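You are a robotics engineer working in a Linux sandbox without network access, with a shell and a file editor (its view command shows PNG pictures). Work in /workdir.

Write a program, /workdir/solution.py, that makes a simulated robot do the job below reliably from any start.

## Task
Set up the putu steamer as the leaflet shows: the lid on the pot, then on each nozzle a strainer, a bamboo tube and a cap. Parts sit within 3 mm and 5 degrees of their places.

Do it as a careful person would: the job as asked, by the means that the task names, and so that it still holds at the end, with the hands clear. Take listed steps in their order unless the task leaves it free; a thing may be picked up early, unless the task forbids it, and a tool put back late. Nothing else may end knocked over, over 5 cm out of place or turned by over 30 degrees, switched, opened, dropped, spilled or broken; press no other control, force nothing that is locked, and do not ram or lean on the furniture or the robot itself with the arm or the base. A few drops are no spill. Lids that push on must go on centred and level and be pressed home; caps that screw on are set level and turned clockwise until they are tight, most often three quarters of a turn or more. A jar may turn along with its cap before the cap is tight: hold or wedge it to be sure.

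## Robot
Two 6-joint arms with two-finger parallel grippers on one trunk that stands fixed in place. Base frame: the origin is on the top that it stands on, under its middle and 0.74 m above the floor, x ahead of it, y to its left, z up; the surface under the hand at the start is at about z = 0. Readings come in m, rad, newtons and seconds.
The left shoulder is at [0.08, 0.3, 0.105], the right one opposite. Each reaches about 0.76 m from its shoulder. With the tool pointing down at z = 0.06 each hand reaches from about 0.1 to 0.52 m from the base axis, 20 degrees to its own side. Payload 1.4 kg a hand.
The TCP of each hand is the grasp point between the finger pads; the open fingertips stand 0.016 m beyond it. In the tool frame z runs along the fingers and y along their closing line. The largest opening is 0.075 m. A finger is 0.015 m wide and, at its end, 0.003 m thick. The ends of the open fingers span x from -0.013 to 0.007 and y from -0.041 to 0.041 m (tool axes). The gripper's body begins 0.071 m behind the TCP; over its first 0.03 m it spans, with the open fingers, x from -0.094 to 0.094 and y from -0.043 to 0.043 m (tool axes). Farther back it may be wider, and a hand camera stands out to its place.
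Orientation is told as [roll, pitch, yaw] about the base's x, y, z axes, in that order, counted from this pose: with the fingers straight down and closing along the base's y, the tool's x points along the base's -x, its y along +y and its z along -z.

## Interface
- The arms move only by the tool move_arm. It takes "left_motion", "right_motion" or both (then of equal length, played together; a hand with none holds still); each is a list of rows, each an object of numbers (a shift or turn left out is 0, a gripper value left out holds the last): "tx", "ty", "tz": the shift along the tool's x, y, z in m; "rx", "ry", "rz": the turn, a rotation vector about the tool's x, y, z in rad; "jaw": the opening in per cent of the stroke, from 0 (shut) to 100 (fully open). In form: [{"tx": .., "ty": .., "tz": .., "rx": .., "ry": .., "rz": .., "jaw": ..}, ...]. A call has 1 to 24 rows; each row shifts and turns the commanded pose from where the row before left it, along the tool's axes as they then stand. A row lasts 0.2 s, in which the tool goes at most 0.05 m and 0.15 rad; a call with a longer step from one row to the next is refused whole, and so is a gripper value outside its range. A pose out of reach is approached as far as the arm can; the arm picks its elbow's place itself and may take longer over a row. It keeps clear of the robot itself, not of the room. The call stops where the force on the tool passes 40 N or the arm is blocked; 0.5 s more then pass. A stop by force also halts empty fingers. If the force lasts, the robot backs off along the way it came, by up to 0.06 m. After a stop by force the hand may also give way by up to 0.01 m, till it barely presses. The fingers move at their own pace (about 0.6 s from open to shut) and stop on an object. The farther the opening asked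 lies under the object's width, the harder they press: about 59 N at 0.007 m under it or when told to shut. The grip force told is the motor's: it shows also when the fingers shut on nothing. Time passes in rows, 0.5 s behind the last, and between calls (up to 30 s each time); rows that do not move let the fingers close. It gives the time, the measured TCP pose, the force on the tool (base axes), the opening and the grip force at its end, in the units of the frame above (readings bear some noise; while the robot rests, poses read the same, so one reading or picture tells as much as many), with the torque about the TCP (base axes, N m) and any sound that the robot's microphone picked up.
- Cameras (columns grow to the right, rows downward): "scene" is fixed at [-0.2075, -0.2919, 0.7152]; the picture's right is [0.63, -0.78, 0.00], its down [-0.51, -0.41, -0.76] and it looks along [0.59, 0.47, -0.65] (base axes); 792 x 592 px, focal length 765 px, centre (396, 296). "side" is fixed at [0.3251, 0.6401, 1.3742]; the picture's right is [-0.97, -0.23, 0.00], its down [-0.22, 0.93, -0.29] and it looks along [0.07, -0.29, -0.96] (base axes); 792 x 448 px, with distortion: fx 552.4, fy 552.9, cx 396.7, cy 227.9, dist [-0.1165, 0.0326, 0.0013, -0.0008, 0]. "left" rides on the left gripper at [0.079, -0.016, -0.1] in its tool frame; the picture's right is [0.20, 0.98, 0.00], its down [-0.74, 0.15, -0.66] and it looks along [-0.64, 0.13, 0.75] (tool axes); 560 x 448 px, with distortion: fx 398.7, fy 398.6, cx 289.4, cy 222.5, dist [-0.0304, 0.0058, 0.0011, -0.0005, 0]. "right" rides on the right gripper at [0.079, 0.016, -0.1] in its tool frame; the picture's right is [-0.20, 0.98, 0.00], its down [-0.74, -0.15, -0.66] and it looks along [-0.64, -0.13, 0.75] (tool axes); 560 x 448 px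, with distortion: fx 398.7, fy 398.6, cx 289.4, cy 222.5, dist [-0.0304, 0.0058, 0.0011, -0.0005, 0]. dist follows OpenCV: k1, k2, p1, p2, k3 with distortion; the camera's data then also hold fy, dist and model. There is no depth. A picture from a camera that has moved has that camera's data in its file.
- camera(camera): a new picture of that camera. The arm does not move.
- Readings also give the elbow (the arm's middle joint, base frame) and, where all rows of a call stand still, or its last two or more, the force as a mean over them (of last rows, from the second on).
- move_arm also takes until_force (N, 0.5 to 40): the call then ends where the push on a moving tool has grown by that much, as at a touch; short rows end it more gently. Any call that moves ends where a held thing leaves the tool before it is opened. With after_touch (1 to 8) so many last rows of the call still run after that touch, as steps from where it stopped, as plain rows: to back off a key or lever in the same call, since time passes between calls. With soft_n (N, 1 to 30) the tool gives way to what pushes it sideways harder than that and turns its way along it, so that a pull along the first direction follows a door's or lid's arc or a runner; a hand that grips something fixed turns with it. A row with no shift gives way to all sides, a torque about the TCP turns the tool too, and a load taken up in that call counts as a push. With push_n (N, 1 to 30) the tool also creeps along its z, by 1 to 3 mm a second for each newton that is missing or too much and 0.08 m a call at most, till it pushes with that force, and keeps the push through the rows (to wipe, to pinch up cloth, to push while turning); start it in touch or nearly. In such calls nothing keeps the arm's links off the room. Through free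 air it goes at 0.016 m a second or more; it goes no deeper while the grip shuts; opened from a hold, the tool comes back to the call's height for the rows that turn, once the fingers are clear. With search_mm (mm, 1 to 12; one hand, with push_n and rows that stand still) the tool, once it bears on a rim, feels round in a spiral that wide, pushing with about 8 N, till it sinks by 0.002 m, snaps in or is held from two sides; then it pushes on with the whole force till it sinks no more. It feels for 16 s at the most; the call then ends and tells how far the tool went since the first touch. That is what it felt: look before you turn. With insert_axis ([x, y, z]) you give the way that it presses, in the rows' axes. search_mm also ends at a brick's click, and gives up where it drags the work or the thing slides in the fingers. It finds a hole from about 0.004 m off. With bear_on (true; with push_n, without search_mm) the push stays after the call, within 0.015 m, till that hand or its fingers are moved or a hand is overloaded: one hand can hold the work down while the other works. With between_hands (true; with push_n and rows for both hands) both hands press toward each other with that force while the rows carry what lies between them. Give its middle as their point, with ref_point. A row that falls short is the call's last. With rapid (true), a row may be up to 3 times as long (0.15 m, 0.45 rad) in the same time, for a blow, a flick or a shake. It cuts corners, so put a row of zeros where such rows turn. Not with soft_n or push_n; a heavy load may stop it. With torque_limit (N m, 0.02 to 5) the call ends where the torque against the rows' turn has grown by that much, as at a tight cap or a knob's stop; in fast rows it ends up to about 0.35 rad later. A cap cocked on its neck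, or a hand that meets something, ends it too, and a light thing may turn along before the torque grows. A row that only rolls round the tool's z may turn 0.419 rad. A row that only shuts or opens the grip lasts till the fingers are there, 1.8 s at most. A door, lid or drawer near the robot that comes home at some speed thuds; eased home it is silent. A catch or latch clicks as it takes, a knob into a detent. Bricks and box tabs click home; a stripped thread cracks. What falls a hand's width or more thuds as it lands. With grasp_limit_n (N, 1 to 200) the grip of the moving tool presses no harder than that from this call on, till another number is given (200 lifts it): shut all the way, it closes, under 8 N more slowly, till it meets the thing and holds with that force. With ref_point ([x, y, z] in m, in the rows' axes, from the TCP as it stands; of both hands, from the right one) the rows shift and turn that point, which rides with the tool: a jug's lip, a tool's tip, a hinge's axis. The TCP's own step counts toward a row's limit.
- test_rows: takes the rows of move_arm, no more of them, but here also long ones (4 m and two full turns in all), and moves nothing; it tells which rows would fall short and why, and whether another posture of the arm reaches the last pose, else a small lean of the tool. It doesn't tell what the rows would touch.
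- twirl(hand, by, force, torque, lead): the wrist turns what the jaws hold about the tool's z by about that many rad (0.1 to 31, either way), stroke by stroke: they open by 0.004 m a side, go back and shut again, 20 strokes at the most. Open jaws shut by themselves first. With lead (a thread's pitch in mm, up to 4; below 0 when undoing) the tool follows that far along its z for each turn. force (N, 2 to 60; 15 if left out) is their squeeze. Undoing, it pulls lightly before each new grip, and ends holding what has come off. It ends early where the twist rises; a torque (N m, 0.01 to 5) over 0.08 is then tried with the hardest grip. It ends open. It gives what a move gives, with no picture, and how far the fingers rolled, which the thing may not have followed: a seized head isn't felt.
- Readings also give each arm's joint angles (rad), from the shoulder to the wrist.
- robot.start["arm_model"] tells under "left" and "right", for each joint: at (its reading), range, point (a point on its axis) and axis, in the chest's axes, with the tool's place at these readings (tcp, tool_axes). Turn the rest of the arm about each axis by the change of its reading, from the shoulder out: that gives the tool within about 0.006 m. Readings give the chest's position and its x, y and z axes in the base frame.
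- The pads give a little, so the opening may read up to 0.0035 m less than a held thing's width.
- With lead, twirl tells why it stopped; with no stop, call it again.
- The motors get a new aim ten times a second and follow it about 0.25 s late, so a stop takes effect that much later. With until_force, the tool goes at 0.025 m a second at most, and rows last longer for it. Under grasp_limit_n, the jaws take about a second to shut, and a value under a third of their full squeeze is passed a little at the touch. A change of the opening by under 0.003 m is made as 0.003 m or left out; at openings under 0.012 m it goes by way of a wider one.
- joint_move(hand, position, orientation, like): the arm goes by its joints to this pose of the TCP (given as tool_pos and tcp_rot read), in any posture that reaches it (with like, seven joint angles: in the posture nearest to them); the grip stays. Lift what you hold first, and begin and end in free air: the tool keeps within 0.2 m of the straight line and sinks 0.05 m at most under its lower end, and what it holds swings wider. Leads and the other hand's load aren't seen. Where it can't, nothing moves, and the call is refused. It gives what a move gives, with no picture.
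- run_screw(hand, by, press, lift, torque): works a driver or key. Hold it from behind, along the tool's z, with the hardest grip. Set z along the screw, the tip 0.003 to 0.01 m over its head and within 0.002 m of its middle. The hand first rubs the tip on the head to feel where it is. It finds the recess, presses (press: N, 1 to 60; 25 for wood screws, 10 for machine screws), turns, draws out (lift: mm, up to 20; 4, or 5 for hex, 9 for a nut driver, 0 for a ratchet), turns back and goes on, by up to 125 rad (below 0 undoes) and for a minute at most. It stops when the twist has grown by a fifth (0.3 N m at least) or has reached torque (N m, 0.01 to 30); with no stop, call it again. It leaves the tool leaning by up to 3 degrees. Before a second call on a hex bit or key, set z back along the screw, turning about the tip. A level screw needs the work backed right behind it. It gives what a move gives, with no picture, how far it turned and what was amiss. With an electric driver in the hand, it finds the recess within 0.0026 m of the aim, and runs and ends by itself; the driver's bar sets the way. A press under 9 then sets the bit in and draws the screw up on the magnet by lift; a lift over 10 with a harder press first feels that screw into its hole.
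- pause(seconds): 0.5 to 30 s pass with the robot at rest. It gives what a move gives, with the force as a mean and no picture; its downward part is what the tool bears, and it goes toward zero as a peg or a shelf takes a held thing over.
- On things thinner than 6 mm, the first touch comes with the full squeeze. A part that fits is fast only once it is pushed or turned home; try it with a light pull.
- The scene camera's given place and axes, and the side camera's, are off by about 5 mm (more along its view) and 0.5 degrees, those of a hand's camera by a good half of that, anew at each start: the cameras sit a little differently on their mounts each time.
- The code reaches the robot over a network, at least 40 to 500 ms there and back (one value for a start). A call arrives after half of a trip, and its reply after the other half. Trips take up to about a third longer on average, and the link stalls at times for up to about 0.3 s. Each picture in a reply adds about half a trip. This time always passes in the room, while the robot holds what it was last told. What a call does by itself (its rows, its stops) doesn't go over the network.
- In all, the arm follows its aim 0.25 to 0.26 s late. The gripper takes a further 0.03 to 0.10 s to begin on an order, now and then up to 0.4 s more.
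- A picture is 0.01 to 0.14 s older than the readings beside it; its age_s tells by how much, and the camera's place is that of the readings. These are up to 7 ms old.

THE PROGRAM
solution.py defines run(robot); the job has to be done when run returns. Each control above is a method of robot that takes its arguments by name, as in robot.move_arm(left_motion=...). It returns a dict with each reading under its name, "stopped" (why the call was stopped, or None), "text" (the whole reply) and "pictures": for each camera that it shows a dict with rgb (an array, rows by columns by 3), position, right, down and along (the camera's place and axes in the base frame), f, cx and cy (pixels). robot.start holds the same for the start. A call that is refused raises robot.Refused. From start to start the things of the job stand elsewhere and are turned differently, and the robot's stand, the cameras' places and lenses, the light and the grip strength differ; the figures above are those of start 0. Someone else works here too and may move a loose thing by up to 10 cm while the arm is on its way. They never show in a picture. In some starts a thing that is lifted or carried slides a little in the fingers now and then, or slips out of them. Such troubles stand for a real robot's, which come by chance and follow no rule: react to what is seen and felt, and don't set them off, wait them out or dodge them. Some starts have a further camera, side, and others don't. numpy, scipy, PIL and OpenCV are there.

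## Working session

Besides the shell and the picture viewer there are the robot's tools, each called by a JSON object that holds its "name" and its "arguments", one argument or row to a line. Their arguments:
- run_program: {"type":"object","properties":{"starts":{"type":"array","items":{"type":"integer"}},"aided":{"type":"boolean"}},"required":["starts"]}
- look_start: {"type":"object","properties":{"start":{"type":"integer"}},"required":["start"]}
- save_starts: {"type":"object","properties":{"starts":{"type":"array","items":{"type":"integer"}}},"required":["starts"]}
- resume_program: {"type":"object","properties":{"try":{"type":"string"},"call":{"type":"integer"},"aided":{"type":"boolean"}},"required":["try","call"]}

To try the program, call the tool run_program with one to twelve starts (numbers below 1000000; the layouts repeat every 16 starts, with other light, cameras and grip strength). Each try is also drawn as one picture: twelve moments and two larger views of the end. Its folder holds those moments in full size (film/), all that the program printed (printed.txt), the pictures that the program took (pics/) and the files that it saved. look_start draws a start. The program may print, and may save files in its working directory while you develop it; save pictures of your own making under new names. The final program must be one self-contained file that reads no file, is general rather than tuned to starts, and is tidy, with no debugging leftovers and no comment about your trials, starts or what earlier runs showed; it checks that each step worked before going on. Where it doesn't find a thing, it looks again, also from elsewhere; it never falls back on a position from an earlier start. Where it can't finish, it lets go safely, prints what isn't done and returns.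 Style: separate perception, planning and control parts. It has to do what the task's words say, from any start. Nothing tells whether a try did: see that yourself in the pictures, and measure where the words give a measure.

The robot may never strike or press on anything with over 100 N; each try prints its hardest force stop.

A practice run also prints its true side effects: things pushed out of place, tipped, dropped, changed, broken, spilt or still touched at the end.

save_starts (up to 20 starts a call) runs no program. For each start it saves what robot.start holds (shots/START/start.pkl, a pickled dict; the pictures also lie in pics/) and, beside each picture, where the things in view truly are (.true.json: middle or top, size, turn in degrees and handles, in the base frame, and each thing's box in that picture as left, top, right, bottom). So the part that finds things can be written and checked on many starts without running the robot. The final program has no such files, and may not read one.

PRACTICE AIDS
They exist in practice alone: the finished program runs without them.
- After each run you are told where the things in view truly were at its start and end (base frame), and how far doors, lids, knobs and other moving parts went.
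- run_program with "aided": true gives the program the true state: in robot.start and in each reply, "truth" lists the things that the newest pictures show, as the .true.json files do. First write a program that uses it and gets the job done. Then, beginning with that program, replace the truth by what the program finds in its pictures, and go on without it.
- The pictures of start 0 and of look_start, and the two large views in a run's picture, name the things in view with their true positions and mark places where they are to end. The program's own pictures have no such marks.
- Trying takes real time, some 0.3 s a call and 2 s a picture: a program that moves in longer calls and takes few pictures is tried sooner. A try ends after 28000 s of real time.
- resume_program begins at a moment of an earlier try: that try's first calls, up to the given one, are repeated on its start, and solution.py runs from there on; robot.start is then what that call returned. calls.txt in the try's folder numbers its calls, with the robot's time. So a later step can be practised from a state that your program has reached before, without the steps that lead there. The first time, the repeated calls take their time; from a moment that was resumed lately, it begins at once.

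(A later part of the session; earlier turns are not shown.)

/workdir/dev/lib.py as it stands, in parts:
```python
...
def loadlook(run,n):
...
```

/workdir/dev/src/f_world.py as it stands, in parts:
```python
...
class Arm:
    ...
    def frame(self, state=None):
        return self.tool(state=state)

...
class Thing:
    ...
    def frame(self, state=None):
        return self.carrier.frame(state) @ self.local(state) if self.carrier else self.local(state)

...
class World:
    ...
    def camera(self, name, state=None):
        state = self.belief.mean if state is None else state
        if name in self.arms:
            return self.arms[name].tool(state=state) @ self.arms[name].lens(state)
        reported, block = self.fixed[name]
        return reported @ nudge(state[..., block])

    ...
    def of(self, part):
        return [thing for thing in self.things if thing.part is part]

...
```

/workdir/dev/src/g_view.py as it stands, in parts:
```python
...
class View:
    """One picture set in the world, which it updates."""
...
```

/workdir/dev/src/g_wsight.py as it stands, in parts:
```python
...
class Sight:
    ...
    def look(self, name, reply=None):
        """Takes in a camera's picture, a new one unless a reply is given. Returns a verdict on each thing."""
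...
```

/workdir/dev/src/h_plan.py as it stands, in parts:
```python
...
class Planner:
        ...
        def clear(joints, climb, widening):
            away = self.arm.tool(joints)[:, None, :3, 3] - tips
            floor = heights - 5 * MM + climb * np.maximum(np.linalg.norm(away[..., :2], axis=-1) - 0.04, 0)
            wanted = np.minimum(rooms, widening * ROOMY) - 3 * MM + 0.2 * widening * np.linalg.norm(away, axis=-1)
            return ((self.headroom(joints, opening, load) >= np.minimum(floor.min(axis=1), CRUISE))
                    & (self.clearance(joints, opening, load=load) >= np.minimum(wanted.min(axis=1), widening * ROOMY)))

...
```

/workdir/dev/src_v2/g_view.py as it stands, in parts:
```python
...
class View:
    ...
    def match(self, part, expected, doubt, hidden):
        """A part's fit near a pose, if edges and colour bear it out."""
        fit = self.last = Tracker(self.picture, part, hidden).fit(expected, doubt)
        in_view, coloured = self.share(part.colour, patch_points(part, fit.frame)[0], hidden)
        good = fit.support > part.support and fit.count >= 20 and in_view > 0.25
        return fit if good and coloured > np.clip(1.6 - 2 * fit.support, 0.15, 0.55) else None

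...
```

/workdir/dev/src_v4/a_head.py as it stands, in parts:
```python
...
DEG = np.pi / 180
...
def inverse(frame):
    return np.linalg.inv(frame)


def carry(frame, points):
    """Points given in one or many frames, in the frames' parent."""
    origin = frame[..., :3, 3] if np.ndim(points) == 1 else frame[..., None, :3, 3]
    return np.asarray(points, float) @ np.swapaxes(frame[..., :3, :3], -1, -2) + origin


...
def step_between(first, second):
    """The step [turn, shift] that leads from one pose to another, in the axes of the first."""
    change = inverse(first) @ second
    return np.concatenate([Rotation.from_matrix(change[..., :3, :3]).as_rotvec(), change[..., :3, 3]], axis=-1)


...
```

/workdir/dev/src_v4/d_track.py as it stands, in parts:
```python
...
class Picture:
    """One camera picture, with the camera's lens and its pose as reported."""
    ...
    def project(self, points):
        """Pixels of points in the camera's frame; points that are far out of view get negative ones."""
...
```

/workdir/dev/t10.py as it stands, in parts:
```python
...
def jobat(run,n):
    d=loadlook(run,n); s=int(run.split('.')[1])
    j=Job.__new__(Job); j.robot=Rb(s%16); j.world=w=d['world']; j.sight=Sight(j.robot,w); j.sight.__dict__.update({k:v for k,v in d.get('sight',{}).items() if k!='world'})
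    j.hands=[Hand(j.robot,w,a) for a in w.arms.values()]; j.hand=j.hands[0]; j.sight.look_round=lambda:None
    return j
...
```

```bash
cd /workdir/dev; cat t10.py; python vl.py 560 2 021.27:5:all 021.27:6:all; cat src/d_track.py
```

```text
from t9 import *
def jobat(run,n):
    d=loadlook(run,n); s=int(run.split('.')[1])
    j=Job.__new__(Job); j.robot=Rb(s%16); j.world=w=d['world']; j.sight=Sight(j.robot,w); j.sight.__dict__.update({k:v for k,v in d.get('sight',{}).items() if k!='world'})
    j.hands=[Hand(j.robot,w,a) for a in w.arms.values()]; j.hand=j.hands[0]; j.sight.look_round=lambda:None
    return j
def why(pl,q,opening):
    c,r=pl.arm.outline(q[None],opening); out=[]
    for key,shape,frame,m in pl.obstacles():
        g=(shape.distance(carry(frame,c))-r)[0]; out.append((g.min()-m,getattr(getattr(key,'part',None),'name',type(key).__name__),g.argmin()))
    return [(round(a*1e3),b,int(c)) for a,b,c in sorted(out,key=lambda e:e[0])[:3]]
if __name__=='__main__':
    j=jobat('012.10',127); p,seats=j.next_step(); th=j.world.loose(p)[0]
    for h in j.hands:
        r=h.planner.grip(th,seats)
        if not r: print('none'); continue
        sc,g,_=r; T=backed_off(th.frame()@g,th.handle); q=h.arm.solve(T); op=wide_opening(th.handle)
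        print(h.arm.side,sc,desc(g),np.degrees(bearing(T[:3,2])),q,h.arm.model.leeway(q),why(h.planner,q,op))
        for dz in (.01,.03,.06,.1,.15): q2=h.arm.solve(raised(T,dz)); print('   ',dz,h.arm.model.leeway(q2).round(2),why(h.planner,q2,op) if not np.isnan(q2).any() else '')
        t=time.time()
        try: print(h.planner.route(q,op))
        except Trouble as e: print(e)
        print(time.time()-t)


# ======================================================================================================
# Perception: pictures, and fitting a model to one
# ======================================================================================================

def reported_pose(data):
    return pose(data["position"], Rotation.from_matrix(np.c_[data["right"], data["down"], data["along"]]).as_matrix())


class Picture:
    """One camera picture, with the camera's lens and its pose as reported."""

    def __init__(self, data):
        self.rgb = np.asarray(data["rgb"], np.float32)
        self.height, self.width = self.rgb.shape[:2]
        self.reported = reported_pose(data)
        self.focal = np.array([data["f"], data.get("fy") or data["f"]], float)
        self.centre = np.array([data["cx"], data["cy"]], float)
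        self.distortion = np.zeros(5) if data.get("dist") is None else np.asarray(data["dist"], float)
        self.smooth = cv2.GaussianBlur(self.rgb, (0, 0), 0.8)
        self.slopes = colour_slopes(self.smooth)
        self.grain = max(float(np.percentile(np.sqrt(self.slopes[..., 2]), 35)), 0.4)
        self.directions = cv2.GaussianBlur(edge_directions(self.slopes, 5 * self.grain), (0, 0), 1.0)

    def project(self, points):
        """Pixels of points in the camera's frame; points that are far out of view get negative ones."""
        depth = np.maximum(points[..., 2], 1e-3)
        x, y = points[..., 0] / depth, points[..., 1] / depth
        k1, k2, p1, p2, k3 = self.distortion
        r2 = np.minimum(x * x + y * y, 2.0)
        gain = 1 + r2 * (k1 + r2 * (k2 + r2 * k3))
        bent = np.stack([x * gain + 2 * p1 * x * y + p2 * (r2 + 2 * x * x),
                         y * gain + 2 * p2 * x * y + p1 * (r2 + 2 * y * y)], axis=-1)
        return np.where(r2[..., None] < 2.0, bent * self.focal + self.centre, -1000.0)

    def contains(self, pixels, border=2):
        return ((pixels >= border) & (pixels < [self.width - 1 - border, self.height - 1 - border])).all(axis=-1)

    def flow(self, frame, points):
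        """How the pixels of a part's points change with a step of the part: points by 2 by 6."""
        seen = carry(frame, points)
        pixels = self.project(seen)
        lens = np.stack([self.project(seen + 1e-5 * axis) - pixels for axis in np.eye(3)], axis=-1) / 1e-5
        motion = np.concatenate([-skew(points), np.broadcast_to(np.eye(3), (len(points), 3, 3))], axis=2)
        return pixels, lens @ frame[:3, :3] @ motion


def sample(image, pixels):
    """An image's values at a two-dimensional array of pixels."""
    pixels = np.asarray(pixels, np.float32)
    return cv2.remap(image, pixels[..., 0], pixels[..., 1], cv2.INTER_LINEAR, borderMode=cv2.BORDER_CONSTANT)


def colour_slopes(image):
    """Per pixel, the squared colour gradient: its two double-angle parts and its size."""
    gx, gy = (cv2.Sobel(image, cv2.CV_32F, *order, scale=1 / 8) for order in ((1, 0), (0, 1)))
    xx, yy, xy = (gx * gx).sum(axis=2), (gy * gy).sum(axis=2), (gx * gy).sum(axis=2)
    return np.dstack([xx - yy, 2 * xy, xx + yy])


def edge_directions(slopes, level):
    """Double-angle vectors across the edges, of length 1 where an edge is well above the level."""
    return slopes[..., :2] / (slopes[..., 2:] + np.float32(level ** 2))


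def doubled(normals):
    return np.stack([normals[..., 0] ** 2 - normals[..., 1] ** 2, 2 * normals[..., 0] * normals[..., 1]], axis=-1)


class Fit:
    """A model's pose in a camera's frame, what the picture tells of it, and how well it bears it out."""

    def __init__(self, frame, information=np.zeros((6, 6)), support=0.0, count=0, spots=0):
        self.frame, self.information = frame, information
        self.support, self.count, self.spots = support, count, spots

    @property
    def merit(self):
        return self.support * self.count / (self.count + 30) + 0.02 * self.spots


class Tracker:
    """Fits a model's outline to the edges in one picture. `hidden` tells which points in the camera's
    frame other things cover."""

    def __init__(self, picture, model, hidden):
        self.picture, self.model, self.hidden = picture, model, hidden

    def outline(self, frame, spacing):
        """The pixels of the outline's points in view, their normals, and their flow with a step of the model."""
        distance = np.linalg.norm(carry(frame, self.model.middle))
        points, tangents = self.model.outline(inverse(frame)[:3, 3], spacing * distance / self.picture.focal[0])
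        pixels, flow = self.picture.flow(frame, points)
        along = unit(np.einsum("nij,nj->ni", flow[:, :, 3:], tangents))
        seen = self.picture.contains(pixels) & ~self.hidden(carry(frame, points))
        return pixels[seen], np.c_[along[:, 1], -along[:, 0]][seen], flow[seen]

    def guesses(self, expected, doubt):
        """Poses that span the ways in which the outline may be deformed, and how far it may have slid."""
        _, normals, flow = self.outline(expected, 6)
        if len(normals) < 8:
            return [], 0
        root = np.linalg.cholesky(doubt)
        motion = np.einsum("ni,nij->nj", normals, flow) @ root
        slide = np.linalg.lstsq(normals, motion, rcond=0.05)[0]
        _, sizes, modes = np.linalg.svd((motion - normals @ slide) / np.sqrt(len(normals)), full_matrices=False)
        for pitch in 1.5 * 1.4 ** np.arange(30):
            counts = np.rint(2.2 * sizes / pitch).astype(int)
            if np.prod(2 * counts + 1) <= 100:
                break
        grid = np.array(list(itertools.product(*[np.arange(-n, n + 1) * 2.2 / max(n, 1) for n in counts])))
        grid = grid[np.linalg.norm(grid, axis=1) < 3.2]
        return expected @ nudge(grid @ modes @ root.T), np.clip(3 * np.linalg.norm(slide, 2), 3, 60)

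    def search(self, guesses, reach, keep=2):
        """The best few of the guesses, each slid across the picture by up to `reach` pixels."""
        reach = int(reach)
        field = np.pad(self.picture.directions, ((reach, reach), (reach, reach), (0, 0)))
        size = 2 * reach + 1
        found = []
        for frame in guesses:
            pixels, normals, _ = self.outline(frame, 6)
            if len(pixels) < 8:
                continue
            total = np.zeros((size, size), np.float32)
            for (u, v), direction in zip(np.rint(pixels).astype(int), doubled(normals).astype(np.float32)):
                total += field[v:v + size, u:u + size] @ direction
            row, column = np.unravel_index(total.argmax(), total.shape)
            middle = carry(frame, self.model.middle)
            slid = middle + np.r_[(np.array([column, row]) - reach) / self.picture.focal * middle[2], 0]
            found.append((total.max() / (len(pixels) + 15), pose(rotation=aligning(middle, slid)) @ frame))
        return [frame for _, frame in sorted(found, key=lambda entry: -entry[0])[:keep]]

    def edges(self, pixels, normals, width):
        """Along each normal, the offsets and strengths (0 to 1) of the edges that run with the outline."""
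        offsets = np.arange(-width, width + 0.1, 0.5)
        slopes = sample(self.picture.slopes, pixels[:, None] + offsets[:, None] * normals[:, None])
        size = np.sqrt(np.maximum(np.einsum("nsk,nk->ns", slopes[..., :2], doubled(normals)), 0))
        before, here, after = size[:, :-2], size[:, 1:-1], size[:, 2:]
        peak = (here >= before) & (here > after)
        places = offsets[1:-1] + 0.25 * (before - after) / np.minimum(before - 2 * here + after, -1e-6)
        return np.where(peak, places, 0), peak * here ** 3 / (here ** 3 + (3.5 * self.picture.grain) ** 3)

    def refine(self, frame, expected, doubt, spots=None, rounds=((6, 2.0), (4, 1.2), (3, 0.7))):
        """Pulls the outline onto the edges; `doubt` is the covariance of a step from the expected pose."""
        prior = np.linalg.inv(doubt)
        for width, blur in rounds:
            pixels, normals, flow = self.outline(frame, 3)
            if len(pixels) < 12:
                return Fit(frame)
            motion = np.einsum("ni,nij->nj", normals, flow)
            places, strengths = self.edges(pixels, normals, width)
            held_matrix, held_pull = prior, -prior @ step_between(expected, frame)
            if spots is not None:
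                centres, flow = self.picture.flow(frame, spots[0])
                flow, miss = flow.reshape(-1, 6) / 0.3, (spots[1] - centres).ravel() / 0.3
                blind = across(flow[:, 2])
                held_matrix, held_pull = held_matrix + flow.T @ blind @ flow, held_pull + flow.T @ blind @ miss
            step = np.zeros(6)
            for spread in blur * np.array([1.4, 1.2, 1, 0.9, 0.8, 0.7]):
                likely = strengths * np.exp(-0.5 * ((places - (motion @ step)[:, None]) / spread) ** 2)
                share = likely / (likely.sum(axis=1, keepdims=True) + 0.15)
                weight = (strengths * share).sum(axis=1) / (spread + 0.3) ** 2
                target = (share * places).sum(axis=1) / (share.sum(axis=1) + 1e-9)
                matrix = motion.T @ (weight[:, None] * motion) + held_matrix
                step = np.linalg.solve(matrix, motion.T @ (weight * target) + held_pull)
            frame = frame @ nudge(step)
        close = np.abs(places - (motion @ step)[:, None]) < 0.9
        support = float((strengths * close).max(axis=1).mean())
        return Fit(frame, matrix - prior, support, len(pixels), 0 if spots is None else len(spots[0]))

    def match_spots(self, frame):
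        """The model slid onto its pattern of dark holes: the pose and the pairs of points and pixels, or None."""
        picture, spots = self.picture, self.model.spots
        middle = carry(frame, spots[0])
        radius = self.model.radius * picture.focal[0] / middle[2]
        centre = picture.project(middle)
        if radius < 20 or not picture.contains(centre) or inverse(frame)[2, 3] < spots[0, 2]:
            return None
        blobs = dark_blobs(picture.rgb[..., 0], centre, 1.3 * radius, 0.035 * radius)
        if len(blobs) < 9:
            return None
        best = (0, None)
        shifts = blobs[np.linalg.norm(blobs - centre, axis=1) < 0.3 * radius] - centre
        for yaw, shift in itertools.product(np.arange(0, 60, 4) * DEG, shifts):
            turned = frame @ standing([0, 0, 0], yaw)
            gaps = cdist(picture.project(carry(turned, spots)) + shift, blobs)
            score = np.exp(-0.5 * (gaps.min(axis=1) / (0.045 * radius)) ** 2).sum()
            if score > best[0]:
                best = (score, turned, gaps.argmin(axis=1), gaps.min(axis=1) < 0.09 * radius)
        if best[0] < 7:
            return None
        _, turned, partner, good = best
        damping = np.diag(1 / np.square([0.1, 0.1, 1, 0.02, 0.02, 0.02]))
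        for limit in (0.06 * radius, 0.035 * radius, 0.7):
            pixels, flow = picture.flow(turned, spots[good])
            flow = flow.reshape(-1, 6)
            miss = (blobs[partner[good]] - pixels).ravel()
            turned = turned @ nudge(np.linalg.solve(flow.T @ flow + 0.1 * damping, flow.T @ miss))
            gaps = cdist(picture.project(carry(turned, spots)), blobs)
            partner, good = gaps.argmin(axis=1), gaps.min(axis=1) < limit
            if good.sum() < 10:
                return None
        back = standing([0, 0, 0], step_between(frame, turned)[2])
        return turned @ inverse(back), (carry(back, spots[good]), blobs[partner[good]])

    def fit(self, expected, doubt):
        """The best fit near an expected pose; `doubt` is the covariance of a step from that pose."""
        best = Fit(expected)
        loose = 9 * doubt + np.diag(np.square([2 * DEG] * 3 + [2 * MM] * 3))
        for frame in self.search(*self.guesses(expected, doubt)):
            fit = self.refine(frame, expected, loose)
            matched = self.match_spots(fit.frame) if len(self.model.spots) else None
            if matched:
                fit = self.refine(matched[0], expected, loose, matched[1], rounds=((3, 1.0), (3, 0.7)))
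            if fit.merit > best.merit:
                best = fit
        return best


def across(direction):
    """The matrix that takes a direction's share out of vectors."""
    return np.eye(len(direction)) - np.outer(unit(direction), unit(direction))


def dark_blobs(channel, centre, reach, size):
    """The middles of small dark blobs around a pixel."""
    left, top = np.maximum(np.rint(centre - reach).astype(int), 0)
    patch = np.log(channel[top:int(centre[1] + reach) + 1, left:int(centre[0] + reach) + 1] + 10)
    smooth = cv2.GaussianBlur(patch, (0, 0), max(0.7 * size, 0.7))
    kernel = cv2.getStructuringElement(cv2.MORPH_ELLIPSE, (2 * int(2.5 * size) + 3,) * 2)
    depth = cv2.morphologyEx(smooth, cv2.MORPH_BLACKHAT, kernel)
    peaks = (depth >= cv2.dilate(depth, np.ones((5, 5), np.uint8))) & (depth > 0.07)
    half = int(1.8 * size + 1.5)
    across, down = np.meshgrid(*[np.arange(-half, half + 1)] * 2)
    blobs = []
    for row, column in np.argwhere(peaks[half:-half, half:-half]) + half:
        window = depth[row - half:row + half + 1, column - half:column + half + 1] - 0.45 * depth[row, column]
        labels = cv2.connectedComponents((window > 0).astype(np.uint8), connectivity=4)[1]
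        weight = window * (labels == labels[half, half])
        blobs.append([left + column + (weight * across).sum() / weight.sum(),
                      top + row + (weight * down).sum() / weight.sum()])
    return np.array(blobs).reshape(-1, 2)
```

View /workdir/v/a.png

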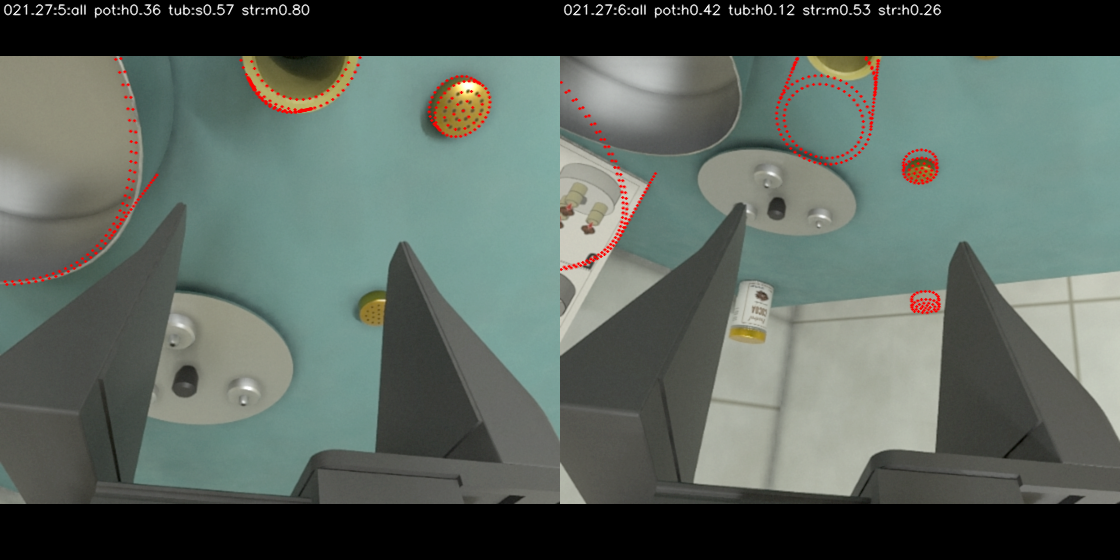

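```bash
cd /workdir; ls runs | tr '\n' ' '; du -sh runs; df -h . | tail -1; cat dev/t9.py | head -30; cat dev/rep.py; grep -n "support" dev/src/b_parts.py
```

```text
010_start11 010_start12 010_start13 010_start2 010_start6 010_start7 010_start8 010_start9 011_start10 011_start14 011_start15 011_start5 011_start9 012_start1 012_start10 012_start8 013_start16 013_start18 013_start20 014_start20 014_start21 014_start26 015_start0 016_start21 016_start65 016_start73 016_start74 017_start81 017_start83 017_start85 017_start86 017_start90 017_start92 018_start101 018_start106 018_start108 018_start96 018_start97 018_start98 019_start100 019_start103 019_start104 019_start105 019_start107 019_start109 020_start20 020_start24 020_start27 020_start29 020_start30 020_start31 021_start105 021_start24 021_start27 021_start31 16G	runs
/dev/vda        252G   17G   65G  21% /
from t6 import *
class Rb:
    def __init__(s,n): s.start=pickle.load(open(f'/workdir/shots/{n}/start.pkl','rb'))
def truthjob(s):
    j=Job(Rb(s)); w=j.world
    for t in truth(s):
        p=NAME.get(t['name'])
        if p is None: w.leaflet=standing([*t['centre'][:2],0],t['yaw']*DEG); continue
        th=Thing(p,w.belief,standing([*t['centre'][:2],0],(t['yaw']+90)*DEG),spreads(.1,2,1,.3)); th.confirmed=True; w.things.append(th); w.footprints.append(th.position)
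    for a in w.arms.values(): w.belief.mean[a.sag]=-a.SAG; a.joints=a.parked=REST.copy()
    j.sight.look_round=lambda:None
    return j
if __name__=='__main__':
  for s in map(int,sys.argv[1:]):
    j=truthjob(s); out=[]; t0=time.time()
    def carry_out(plan):
        j.hand=plan.hand; th=plan.thing
        tools,worth=plan.hand.planner.placings(th,th.handle,plan.target,plan.grip,plan.target.headings)
        out.append(f'{plan.hand.arm.side[0]}{th.part.name[:3]}{desc(plan.grip)}'+('' if isinstance(plan.target,Seat) else f'>{plan.target.place[:2].round(2)}'))
        th.put(tools[worth.argmax()]@inverse(plan.grip),spreads(1,1,1,1))
        if isinstance(plan.target,Seat): j.assign(th,plan.target); j.fix(th,plan.target)
    def rake(th):
        hand=j.hand
        way=hand.planner.raking(th); d=way[2][:3,3]-way[1][:3,3]; z=way[1][:3,2]
        out.append(f'RAKE{hand.arm.side[0]}{th.part.name[:3]}{th.position[:2].round(3)} tilt{np.degrees(np.arccos(-z[2])):.0f} lee{hand.arm.model.leeway(hand.arm.solve(way)).min():.2f}')
        th.put(shifted(th.frame(),d*.85),spreads(.1,1,1,.1))
    j.carry_out=carry_out; j.switch_to=lambda h:setattr(j,'hand',h); j.rake=rake
    try:
        for _ in range(16):
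            p,seats=j.next_step()
import sys,glob,re
for d in sorted(glob.glob(f'/workdir/runs/{sys.argv[1]}_*'),key=lambda d:int(d.split('start')[1])):
    L=open(d+'/log.txt').read().split('\n'); P=open(d+'/printed.txt').read()
    t=[l for l in L if l.startswith('    c')]
    print('==',d.split('/')[-1],'placed',sum(l.startswith('release') for l in L),P.strip().split('\n')[-1][:80],'|',t[-1].split()[:2] if t else '','looks',sum(l.startswith('  #') for l in L))
    last=''
    for i,l in enumerate(L):
        if re.match(r'(take|put|release|fill|rest|lay|rake|begin|inspect)',l): last=l.split('(')[0]
        if l.startswith('TROUBLE') or 'Error' in l or re.search(r'\*:(MISSED|GONE|HIDDEN)',l): print('   ',i+1,last,'|',l[:170] if not l.startswith('  #') else l.split()[0]+' '+re.search(r'\S+\*:\S+',l).group(0))
76:    support: the least share of the outline that a picture has to bear out;
83:    def __init__(self, name, count, colour, bodies, rings, patch, spots=(), support=0.45, mass=0.0, handle=None,
85:        self.name, self.count, self.colour, self.support, self.mass = name, count, colour, support, mass
176:           patch=(75, 75), support=0.55)
```

```bash
cd /workdir; cat dev/src/b_parts.py; cat dev/src/a_head.py
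```

```text
# ======================================================================================================
# Models of the parts
# ======================================================================================================

class Solid:
    """The convex hull of some corners."""

    def __init__(self, corners):
        self.planes = np.unique(ConvexHull(corners).equations.round(7), axis=0)

    def distance(self, points):
        """A lower bound of the points' distances; negative inside."""
        return (points @ self.planes[:, :3].T + self.planes[:, 3]).max(axis=-1)

    def hides(self, points, eye, margin=0.0):
        """Which points lie behind the solid, grown by a margin, for an eye at this place."""
        outside = points @ self.planes[:, :3].T + self.planes[:, 3] - margin
        rate = (eye - points) @ self.planes[:, :3].T
        crossing = -outside / np.where(np.abs(rate) < 1e-12, 1e-12, rate)
        return np.where(rate < 0, crossing, 0).max(axis=1, initial=0) < np.where(rate < 0, 1, crossing).min(axis=1)


class Beads:
    """Spheres, as rows of x, y, z and radius."""

    def __init__(self, spheres):
        self.centres, self.radii = spheres[:, :3], spheres[:, 3]

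    def distance(self, points):
        return (cdist(points.reshape(-1, 3), self.centres) - self.radii).min(axis=1).reshape(points.shape[:-1])

    def hides(self, points, eye, margin=0.0):
        ray, centres = points - eye, self.centres - eye
        length = np.linalg.norm(ray, axis=1, keepdims=True)
        along = ray / length @ centres.T
        nearest = np.clip(along, 0, length)
        return ((centres ** 2).sum(axis=1) + nearest * (nearest - 2 * along) < (self.radii + margin) ** 2).any(axis=1)


class Wire:
    """Straight edges, each given by its two ends in mm."""

    spots = np.zeros((0, 3))

    def __init__(self, edges):
        self.edges = MM * np.array(edges, float)
        self.middle = self.edges.mean(axis=(0, 1))

    def outline(self, eye, spacing):
        points, tangents = [], []
        for first, last in self.edges:
            count = int(np.clip(np.linalg.norm(last - first) / spacing, 2, 40))
            points.append(first + (np.arange(count)[:, None] + 0.5) / count * (last - first))
            tangents.append(np.tile(unit(last - first), (count, 1)))
        return np.vstack(points), np.vstack(tangents)


class Handle:
    """A place to hold a part, in mm: the height that the fingers' ends reach, the part's width there, and how
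    far the part may rise above them."""

    def __init__(self, height, width, rise):
        self.height, self.width, self.rise = MM * np.array([height, width, rise], float)


class Part:
    """A kind of part, made of round bodies with upright axes; its origin is the middle of its foot.

    Measures are given in mm and degrees.
    bodies: (x, y, profile) with the profile's (radius, height) from the bottom up;
    rings: (x, y, radius, height) of the circles that show as edges;
    patch: the lower and upper height of the widest stretch that shows the part's colour;
    spots: the middles of small dark holes;
    support: the least share of the outline that a picture has to bear out;
    handle, waist: where it is held when it stands, and when it has fallen over;
    steepest: the tool's greatest tilt at which its camera still sees well how the part lies in the fingers;
    falls: the leans, each with an outline of its own, at which it stays when it has fallen over;
    hooks: (x, y, radius, height) of the rims at which a fingertip can move it along.
    """

    def __init__(self, name, count, colour, bodies, rings, patch, spots=(), support=0.45, mass=0.0, handle=None,
                 waist=None, steepest=90, falls=(), hooks=()):
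        self.name, self.count, self.colour, self.support, self.mass = name, count, colour, support, mass
        self.handle, self.waist = handle, waist
        self.steepest, self.falls = DEG * steepest, DEG * np.array(falls, float)
        self.cones = MM * np.array([(x, y, *low, *high) for x, y, profile in bodies
                                    for low, high in zip(profile, profile[1:]) if high[1] > low[1]], float)
        self.rings = MM * np.array(rings, float)
        self.patch = MM * np.array(patch, float)
        self.spots = MM * np.array(spots, float).reshape(-1, 3)
        self.hooks = MM * np.array(hooks, float).reshape(-1, 4)
        self.radius = self.cones[:, [2, 4]].max()
        self.height = self.cones[:, 5].max()
        self.middle = np.array([0, 0, self.height / 2])
        self.size = np.hypot(self.radius, self.height / 2)
        self.round = not self.cones[:, :2].any()
        self.overturn = pose(2 * self.middle, turn_about(0, np.pi))

    def extent(self, frame, direction):
        """How far the part reaches from its middle in a direction; there may be many poses or directions."""
        radii, heights = self.cones[:, 2:].reshape(-1, 2).T
        along = np.clip((frame[..., :3, 2] * direction).sum(axis=-1), -1, 1)[..., None]
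        return (radii * np.sqrt(1 - along ** 2) + (heights - self.middle[2]) * along).max(axis=-1)

    def depth(self, frame):
        """How far the lowest point lies below the middle, at one or many poses."""
        return self.extent(frame, [0, 0, -1])

    def resting(self, place, rotation):
        """The poses in which the part, turned in these ways, rests on these places."""
        centred = pose(rotation=rotation) @ pose(-self.middle)
        return shifted(raised(centred, self.depth(centred)), place)

    def outline(self, eye, spacing):
        """Points and tangents of the edges that an eye at this place (in the part's frame) sees."""
        points, tangents = [], []
        for x, y, radius, height in self.rings:
            around = circle(1.0, 2 * int(np.clip(np.pi * radius / spacing, 5, 70)))
            points.append([x, y, height] + radius * around)
            tangents.append(around @ skew([0, 0, -1]))
        for x, y, low_radius, low, high_radius, high in self.cones:
            slope = (high_radius - low_radius) / (high - low)
            reach = (low_radius + slope * (eye[2] - low)) / max(np.hypot(eye[0] - x, eye[1] - y), 1e-6)
            count = min(int((high - low) / spacing), 20)
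            if abs(reach) >= 1 or count == 0:
                continue
            for side in (1, -1):
                out = circle(1.0, 1, np.arctan2(eye[1] - y, eye[0] - x) + side * np.arccos(reach))[0]
                along = slope * out + [0, 0, 1]
                rise = (np.arange(count) + 0.5) / count * (high - low)
                points.append([x, y, low] + low_radius * out + rise[:, None] * along)
                tangents.append(np.tile(unit(along), (count, 1)))
        points, tangents = np.vstack(points), np.vstack(tangents)
        seen = ~self.hides(points, eye, -0.2 * MM)
        return points[seen], tangents[seen]

    def hides(self, points, eye, margin=0.0):
        """Which points lie behind the part, grown by a margin, for an eye at this place."""
        x, y, low_radius, low, high_radius, high = self.cones.T
        ray = eye - points
        rise = np.where(np.abs(ray[:, 2:]) < 1e-9, 1e-9, ray[:, 2:])
        ends = (low - max(margin, 0) - points[:, 2:]) / rise, (high + margin - points[:, 2:]) / rise
        first, last = np.clip(np.minimum(*ends), 0, 1), np.clip(np.maximum(*ends), 0, 1)
        slope = (high_radius - low_radius) / (high - low)
        radius, growth = low_radius + margin + slope * (points[:, 2:] - low), slope * rise
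        dx, dy = points[:, :1] - x, points[:, 1:2] - y
        a = ray[:, :1] ** 2 + ray[:, 1:2] ** 2 - growth ** 2
        b = dx * ray[:, :1] + dy * ray[:, 1:2] - radius * growth
        c = dx ** 2 + dy ** 2 - radius ** 2
        nearest = np.clip(-b / np.maximum(a, 1e-12), first, last)
        inside = np.minimum.reduce([(a * s + 2 * b) * s + c for s in (first, nearest, last)]) < 0
        return (inside & (last > first)).any(axis=1)

    def distance(self, points):
        """A lower bound of the points' distances; negative inside."""
        x, y, low_radius, low, high_radius, high = self.cones.T
        slope = (high_radius - low_radius) / (high - low)
        out, height = np.hypot(points[..., :1] - x, points[..., 1:2] - y), points[..., 2:]
        beyond = np.maximum(low - height, height - high)
        apart = np.hypot(np.maximum(out - np.maximum(low_radius, high_radius), 0), np.maximum(beyond, 0))
        flank = (out - low_radius - slope * (height - low)) / np.hypot(1, slope)
        return np.maximum(flank, np.where(apart > 0, apart, beyond)).min(axis=-1)

    def beads(self):
        """Spheres that cover the part where it may meet something."""
        size = min(self.radius, self.height) / 2
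        levels = np.linspace(size, self.height - size, int(self.height / size) - 1)
        ring = circle(self.radius - size, int(2.5 * self.radius / size) + 3)
        return np.array([(x, y, level, 1.15 * size) for x, y, _ in ring for level in levels])


NOZZLES = circle(62.0, 3)[:, :2]
POT = Part("pot", 1, "grey", bodies=[(0, 0, [(100, 0), (100, 75)])], rings=[(0, 0, 100, 75), (0, 0, 98, 75)],
           patch=(75, 75), support=0.55)
LID = Part("lid", 1, "grey",
           bodies=[(0, 0, [(97, 0), (97, 8), (104, 8), (104, 11)]),
                   (0, 0, [(7.9, 11), (11.9, 19.5), (11.9, 34), (9, 37)])]
           + [(x, y, [(17.4, 11), (17.4, 21), (15.4, 23), (4.9, 23), (4.9, 29), (3, 31.2)]) for x, y in NOZZLES],
           rings=[(0, 0, 104, 11), (0, 0, 104, 8), (0, 0, 7.9, 11), (0, 0, 9, 37)]
           + [(x, y, *ring) for x, y in NOZZLES for ring in ((17.4, 21), (15.4, 23), (2.3, 31.25))],
           patch=(10, 11), mass=0.45, handle=Handle(15, 24, 22), hooks=[(x, y, 4.9, 30) for x, y in NOZZLES])
STRAINER = Part("strainer", 3, "brass", bodies=[(0, 0, [(16, 0), (16, 11.5), (14.5, 13)])],
                rings=[(0, 0, 16, 0), (0, 0, 6.9, 0), (0, 0, 16, 11.5)], patch=(8, 13),
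                spots=np.vstack([circle(0, 1), circle(5.5, 6), circle(11, 12)]) + [0, 0, 13.1], mass=0.06,
                handle=Handle(2.5, 32, 10.5), waist=Handle(6, 32, 26), steepest=32, falls=(87,),
                hooks=[(0, 0, 16, 12)])
TUBE = Part("tube", 3, "bamboo", bodies=[(0, 0, [(23, 0), (23, 80)])],
            rings=[(0, 0, 19.3, 0), (0, 0, 23, 0), (0, 0, 23.2, 39), (0, 0, 23.2, 41), (0, 0, 23, 80), (0, 0, 19.3, 80)],
            patch=(0, 80), mass=0.04, handle=Handle(46, 46, 34), waist=Handle(40, 46, 34), steepest=42, falls=(90,),
            hooks=[(0, 0, 23, 16)])
CAP = Part("cap", 3, "wood",
           bodies=[(0, 0, [(15.5, 0), (17.5, 2.5), (17.5, 8), (23.5, 8), (23.5, 12), (6, 16), (8, 20), (8, 28), (6, 30)])],
           rings=[(0, 0, 15.5, 0), (0, 0, 23.5, 8), (0, 0, 23.5, 12), (0, 0, 8, 28), (0, 0, 6, 30)],
           patch=(8, 12), mass=0.02, handle=Handle(18.5, 16, 11.5), waist=Handle(10, 47, 32), steepest=42,
           falls=(134, 180), hooks=[(0, 0, 23.5, 12)])
PARTS = (LID, POT, TUBE, CAP, STRAINER)

LEAFLET_FACE = np.array([(-210, -96, 3), (210, -96, 3), (210, 51, 263), (-210, 51, 263)])
LEAFLET_EDGES = Wire(np.stack([LEAFLET_FACE, np.roll(LEAFLET_FACE, 1, axis=0)], axis=1))
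LEAFLET = Solid(MM * np.vstack([LEAFLET_FACE, [(-210, 97, 0), (210, 97, 0)]]))
"""Sets up a putu steamer: the lid on the pot, then a strainer, a tube and a cap on each nozzle.

Parts of this file: geometry, models of the parts and the arm, perception, planning, control, the job.
Lengths are in metres, angles in radians; a pose is a 4 x 4 matrix.
"""
import collections
import contextlib
import functools
import itertools

import cv2
import numpy as np
from scipy.sparse.csgraph import dijkstra
from scipy.spatial import ConvexHull
from scipy.spatial.distance import cdist
from scipy.spatial.transform import Rotation

MM = 0.001
DEG = np.pi / 180


# ======================================================================================================
# Geometry
# ======================================================================================================

def skew(v):
    """Cross-product matrices of one or many vectors."""
    v = np.asarray(v, float)
    m = np.zeros(v.shape + (3,))
    m[..., 2, 1], m[..., 0, 2], m[..., 1, 0] = v[..., 0], v[..., 1], v[..., 2]
    return m - np.swapaxes(m, -1, -2)


def turn(vector):
    """Rotation matrices of one or many rotation vectors."""
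    k = skew(vector)
    angle = np.linalg.norm(vector, axis=-1)[..., None, None] + 1e-12
    return np.eye(3) + np.sin(angle) / angle * k + (1 - np.cos(angle)) / angle ** 2 * (k @ k)


def turn_about(axis, angle):
    """Rotation matrices about a coordinate axis (0, 1 or 2) for one or many angles."""
    return turn(np.asarray(angle, float)[..., None] * np.eye(3)[axis])


def pose(position=(0, 0, 0), rotation=np.eye(3)):
    position, rotation = np.asarray(position, float), np.asarray(rotation, float)
    result = np.zeros(np.broadcast_shapes(position.shape[:-1], rotation.shape[:-2]) + (4, 4))
    result[..., :3, :3], result[..., :3, 3], result[..., 3, 3] = rotation, position, 1
    return result


def inverse(frame):
    return np.linalg.inv(frame)


def carry(frame, points):
    """Points given in one or many frames, in the frames' parent."""
    origin = frame[..., :3, 3] if np.ndim(points) == 1 else frame[..., None, :3, 3]
    return np.asarray(points, float) @ np.swapaxes(frame[..., :3, :3], -1, -2) + origin


def nudge(step):
    """The poses of one or many steps [turn, shift]."""
    return pose(step[..., 3:], turn(step[..., :3]))


def step_between(first, second):
    """The step [turn, shift] that leads from one pose to another, in the axes of the first."""
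    change = inverse(first) @ second
    return np.concatenate([Rotation.from_matrix(change[..., :3, :3]).as_rotvec(), change[..., :3, 3]], axis=-1)


def blend(first, second, shares):
    """Poses at these shares of the straight way from one pose to another."""
    return first @ nudge(np.asarray(shares, float)[..., None] * step_between(first, second))


def shifted(frame, offset):
    """A pose moved along its parent's axes."""
    return pose(offset) @ frame


def raised(frame, height):
    return shifted(frame, np.asarray(height, float)[..., None] * [0, 0, 1])


def standing(position, yaw=0.0):
    return pose(position, turn_about(2, yaw))


def yaw_of(frame):
    return np.arctan2(frame[1, 0] - frame[0, 1], frame[0, 0] + frame[1, 1])


def lean_of(frame):
    return np.arccos(np.clip(frame[..., 2, 2], -1, 1))


def bearing(vector):
    return np.arctan2(vector[..., 1], vector[..., 0])


def unit(vector):
    return vector / (np.linalg.norm(vector, axis=-1, keepdims=True) + 1e-12)


def angle_between(first, second):
    return np.arccos(np.clip(unit(first) @ unit(second), -1, 1))


def aligning(first, second):
    """The shortest rotation that takes one direction to another."""
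    return turn(unit(np.cross(first, second)) * angle_between(first, second))


def wrapped(angle):
    return (angle + np.pi) % (2 * np.pi) - np.pi


def circle(radius, count, start=0.0):
    angles = start + np.arange(count) * 2 * np.pi / count
    return np.c_[radius * np.cos(angles), radius * np.sin(angles), np.zeros(count)]


def flat_distance(first, second):
    return float(np.hypot(first[0] - second[0], first[1] - second[1]))
```

```bash
cd /workdir/dev; cat > t18.py <<'EOF'
# first hand-camera looks with an uncalibrated arm: are the accepted fits right?
from t10 import *
import re
def cases(run):
    L=open('/workdir/runs/'+run.replace('.','_start')+'/log.txt').read().split('\n'); out=[]; ref=None
    for l in L:
        m=re.match(r'  #(\d+) (\w+)',l)
        if l.startswith('take'): ref=-1
        if m and ref==-1: return out,int(m[1])
        if m and m[2]=='left' and int(m[1])>=5: out.append(int(m[1]))
    return out,None
_take=View.take; REC=[]
def take(s,th,fit):
    r=_take(s,th,fit); REC.append((th,fit,r,s.world.belief.surprise)); return r
View.take=take
runs=sys.argv[1:]
for run in runs:
    ns,ref=cases(run); refrun=run
    if run=='021.27': refrun='020.27'; ns=ns[:6]; ref=cases(refrun)[1]
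    if ref is None: continue
    W=loadlook(refrun,ref)['world']
    for n in ns[:7]:
        d=loadlook(run,n); j=jobat(run,5); w=j.world
        j.sight.leaflet_merit=1; j.sight.upset=False
        for k,a in w.arms.items(): a.opening=d['world'].arms[k].opening
        w.arms['right'].joints=d['world'].arms['right'].joints
        REC.clear(); j.sight.look('left',{'pictures':{'left':d['data']}})
        W.arms['left'].joints=w.arms['left'].joints; cam=W.camera('left'); pic=Picture(d['data']); txt=[]; bad=False
        for th,fit,ok,sur in REC:
            c=carry(fit.frame,th.part.middle); O=[carry(inverse(cam)@o.frame(),o.part.middle) for o in W.of(th.part)]
            if not O: continue
            o=min(O,key=lambda o:np.linalg.norm(pic.project(o)-pic.project(c))); px=np.linalg.norm(pic.project(o)-pic.project(c)); dz=c[2]/o[2]-1
            false=px>16 or abs(dz)>.12
            txt.append(f"{'F' if false else ''}{th.part.name[:3]}{'' if ok else '!'}({fit.support:.2f},n{fit.count},m{fit.merit:.2f},x{sur:.0f}"+(f",{px:.0f}px,{dz:.2f}" if false else '')+')'); bad|=false and ok
        e=np.linalg.norm(step_between(cam,w.camera('left'))[:3])/DEG
        print('BAD' if bad else 'ok ',f'{run}:{n} {e:.1f}deg',*txt,flush=True)
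EOF
R=$(ls ../runs | grep -E "^0(1[3-9]|2)" | sed 's/_start/./'); A=$(echo $R | tr ' ' '\n' | awk 'NR%2'); B=$(echo $R | tr ' ' '\n' | awk 'NR%2==0')
export OMP_NUM_THREADS=1 OPENBLAS_NUM_THREADS=1
(python t18.py $A > /tmp/a18.txt 2>&1 &) ; time python t18.py $B > /tmp/b18.txt 2>&1; sleep 20; cat /tmp/a18.txt /tmp/b18.txt | cut -c1-3 | sort | uniq -c; grep -h -E "BAD|F[a-z]{3}" /tmp/a18.txt /tmp/b18.txt
```

```text
      4    
      2   F
      6 BAD
      1 Fil
      1 Tra
    111 ok 
  File "/workdir/dev/t18.py", line 18, in <module>
  File "/workdir/dev/t18.py", line 5, in cases
FileNotFoundError: [Errno 2] No such file or directory: '/workdir/runs/015_start0/log.txt'
BAD 017.81:14 0.9deg Flid(0.81,n313,m0.74,x2,18px,0.07) str(0.92,n59,m0.99,x2) str(0.95,n40,m0.54,x0)
BAD 017.85:6 0.4deg lid(0.72,n342,m0.67,x1) Fpot(0.78,n212,m0.69,x3,119px,-0.09) tub(0.86,n151,m0.72,x11) str(0.99,n35,m0.54,x1) str(0.99,n44,m0.59,x0)
BAD 017.85:12 0.3deg lid(0.77,n205,m0.67,x3) Fpot(0.84,n180,m0.72,x1,87px,-0.13) cap(0.72,n119,m0.58,x1) str(1.00,n28,m0.48,x0)
BAD 018.97:14 1.0deg Flid(0.79,n402,m0.73,x15,55px,0.17)
BAD 018.97:16 1.3deg Flid(0.80,n396,m0.74,x26,19px,0.10) str(1.00,n32,m0.74,x8) str(0.96,n53,m0.61,x1)
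ok  020.27:5 0.3deg Ftub!(0.61,n203,m0.53,x43,16px,-0.16) str(0.80,n80,m0.96,x1) str(1.00,n32,m0.51,x0) lid(0.60,n283,m0.54,x5) tub(0.79,n75,m0.57,x2)
BAD 021.27:5 18.4deg Ftub(0.57,n181,m0.49,x36,24px,-0.01) str!(0.80,n80,m0.96,x134) str!(0.80,n80,m0.96,x131) str!(0.81,n79,m0.97,x119)
real	1m52.987s
user	1m49.590s
sys	0m1.624s
```

```bash
cd /workdir/dev; export OMP_NUM_THREADS=1 OPENBLAS_NUM_THREADS=1; tail -3 /tmp/a18.txt /tmp/b18.txt | cut -c1-150
R=$(ls ../runs | grep -E "^0(1[0-46-9]|2)" | sed 's/_start/./'); echo $R > /tmp/runs.txt; A=$(echo $R | tr ' ' '\n' | awk 'NR%2'); B=$(echo $R | tr ' ' '\n' | awk 'NR%2==0')
(python t18.py $A > /tmp/a18.txt 2>&1 &) ; time python t18.py $B > /tmp/b18.txt 2>&1; sleep 30; cat /tmp/a18.txt /tmp/b18.txt | cut -c1-3 | sort | uniq -c; grep -h -E "BAD|F[a-z]{3}" /tmp/a18.txt /tmp/b18.txt; grep -E "^  #" ../runs/018_start97/log.txt | head -22 | cut -c1-220
```

```text
      6 BAD
    277 ok 
BAD 017.81:14 0.9deg Flid(0.81,n313,m0.74,x2,18px,0.07) str(0.92,n59,m0.99,x2) str(0.95,n40,m0.54,x0)
BAD 017.85:6 0.4deg lid(0.72,n342,m0.67,x1) Fpot(0.78,n212,m0.69,x3,119px,-0.09) tub(0.86,n151,m0.72,x11) str(0.99,n35,m0.54,x1) str(0.99,n44,m0.59,x0)
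BAD 017.85:12 0.3deg lid(0.77,n205,m0.67,x3) Fpot(0.84,n180,m0.72,x1,87px,-0.13) cap(0.72,n119,m0.58,x1) str(1.00,n28,m0.48,x0)
BAD 018.97:14 1.0deg Flid(0.79,n402,m0.73,x15,55px,0.17)
BAD 018.97:16 1.3deg Flid(0.80,n396,m0.74,x26,19px,0.10) str(1.00,n32,m0.74,x8) str(0.96,n53,m0.61,x1)
ok  020.27:5 0.3deg Ftub!(0.61,n203,m0.53,x43,16px,-0.16) str(0.80,n80,m0.96,x1) str(1.00,n32,m0.51,x0) lid(0.60,n283,m0.54,x5) tub(0.79,n75,m0.57,x2)
BAD 021.27:5 18.4deg Ftub(0.57,n181,m0.49,x36,24px,-0.01) str!(0.80,n80,m0.96,x134) str!(0.80,n80,m0.96,x131) str!(0.81,n79,m0.97,x119)
  #1 scene c0 4.2s NEW:lid[0.72 -0.06 0.00][-5 0 -1] NEW:pot[0.40 0.18 0.00][4 -17 -1] NEW:tub[0.39 -0.02 0.00][1 -2 0] NEW:tub[0.25 -0.05 0.00][0 -3 0] NEW:tub[0.16 -0.04 0.00][1 -3 0] NEW:cap[0.07 0.09 0.00][-1 -2 0] N
  #2 left c0 0.9s pot:0.70[2 4 -1]
  #3 right c0 0.4s
  #4 left c2 0.5s pot:0.74x26[1 4 -1]
  #5 left c5 2.2s lid:HIDDEN0.53 pot:0.75x35[3 2 -1] NEW:lid[0.74 -0.05 -0.00][11 13 -1] NEW:str[0.76 0.19 0.00][6 14 -0] DEL:lid[0.72 -0.06 0.00] DEL:str[0.76 0.17 0.00]
  #6 right c7 0.2s
  #7 right c10 0.5s lid:0.67[6 3 -1] str:0.97[5 1 -0]
  #8 scene c11 0.7s lid:0.81[2 -2 -0] pot:0.72[3 -5 -1] tub:0.80[1 -2 0] tub:0.72[0 -3 0] tub:0.78[1 -3 0] cap:0.69[-1 -2 0] cap:0.69[0 -6 0] cap:0.69[2 0 0] str:0.92[3 -7 -0] str:0.99[3 -3 -1] str:0.89[1 -2 -0]
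  #9 left c13 1.0s tub:0.86[2 -3 0] tub:0.84[1 -3 0] cap:0.86[-0 -2 -0] cap:0.85[1 -2 0]
  #10 left c15 0.6s lid:0.67[2 -4 -0] pot:1.00x21[3 -5 -1] tub:0.79[2 -6 -0] str:0.92[3 -4 -0] str:0.99[2 -4 -0] str:0.94[2 -4 -0]
  #11 left c17 0.4s pot:HIDDEN0.75 cap:0.77[3 -1 -0] cap:0.84[3 -1 0]
  #12 scene c18 1.8s lid:0.81[4 -2 -1] pot:0.76[5 -4 -1] tub:0.79x25[4 -3 0] tub:0.76[5 -3 0] tub:0.80[4 -3 0] cap:0.72[5 -3 -0] cap:0.71[4 -3 0] str:0.92[5 -2 -0] str:0.99[4 -2 -1] str:0.89[4 -2 -0]
  #13 left c22 0.5s lid:0.79[5 -2 -1]
  #14 left c24 0.2s lid:0.79[5 -2 -1]
  #15 scene c29 1.4s pot:0.72[5 -4 -1] tub:0.74[5 -3 0] tub:0.79[4 -3 0] cap:0.68[4 -3 0] str:0.92[5 -2 -0] str:0.96[4 -3 -1] str:0.89[5 -2 -0] NEW:lid[0.74 -0.06 0.00][12 -4 -1]
  #16 left c32 0.8s lid:0.79[5 -3 -1] str:1.00s11[6 -3 -0] str:0.96[5 -2 -0]
  #17 scene c33 0.3s lid:0.82[5 -2 -0] pot:0.69[6 -4 -1] cap:0.71[5 -3 0] str:0.92[5 -3 -0] str:0.93[5 -3 -1] str:0.89[5 -2 -0]
  #18 left c37 0.2s lid:0.80[5 -2 -1]
  #19 left c39 0.2s lid:0.79[5 -2 -1]
  #20 scene c45 1.3s pot:0.70[6 -4 -1] tub:0.76[6 -3 0] tub:0.77[5 -3 0] cap:0.69[5 -3 0] str:0.91[5 -2 -0] str:0.96[5 -2 -1] str:0.89[5 -2 -0] NEW:lid[0.73 -0.05 0.00][10 0 -1]
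  #21 left c47 0.3s lid:0.75[5 -2 -0] tub:0.85[5 -3 0] str:0.99[5 -2 -1]
  #22 scene c48 0.3s lid:0.82[5 -2 -0] pot:0.76[6 -3 -1] cap:0.60[5 -3 -0] cap:0.62[6 -3 -0] cap:0.70[5 -3 0] str:0.92[5 -2 -0] str:0.96[5 -2 -1] str:0.89[5 -2 -0]tail: option used in invalid context -- 3

real	2m33.899s
user	2m27.644s
sys	0m1.993s
```

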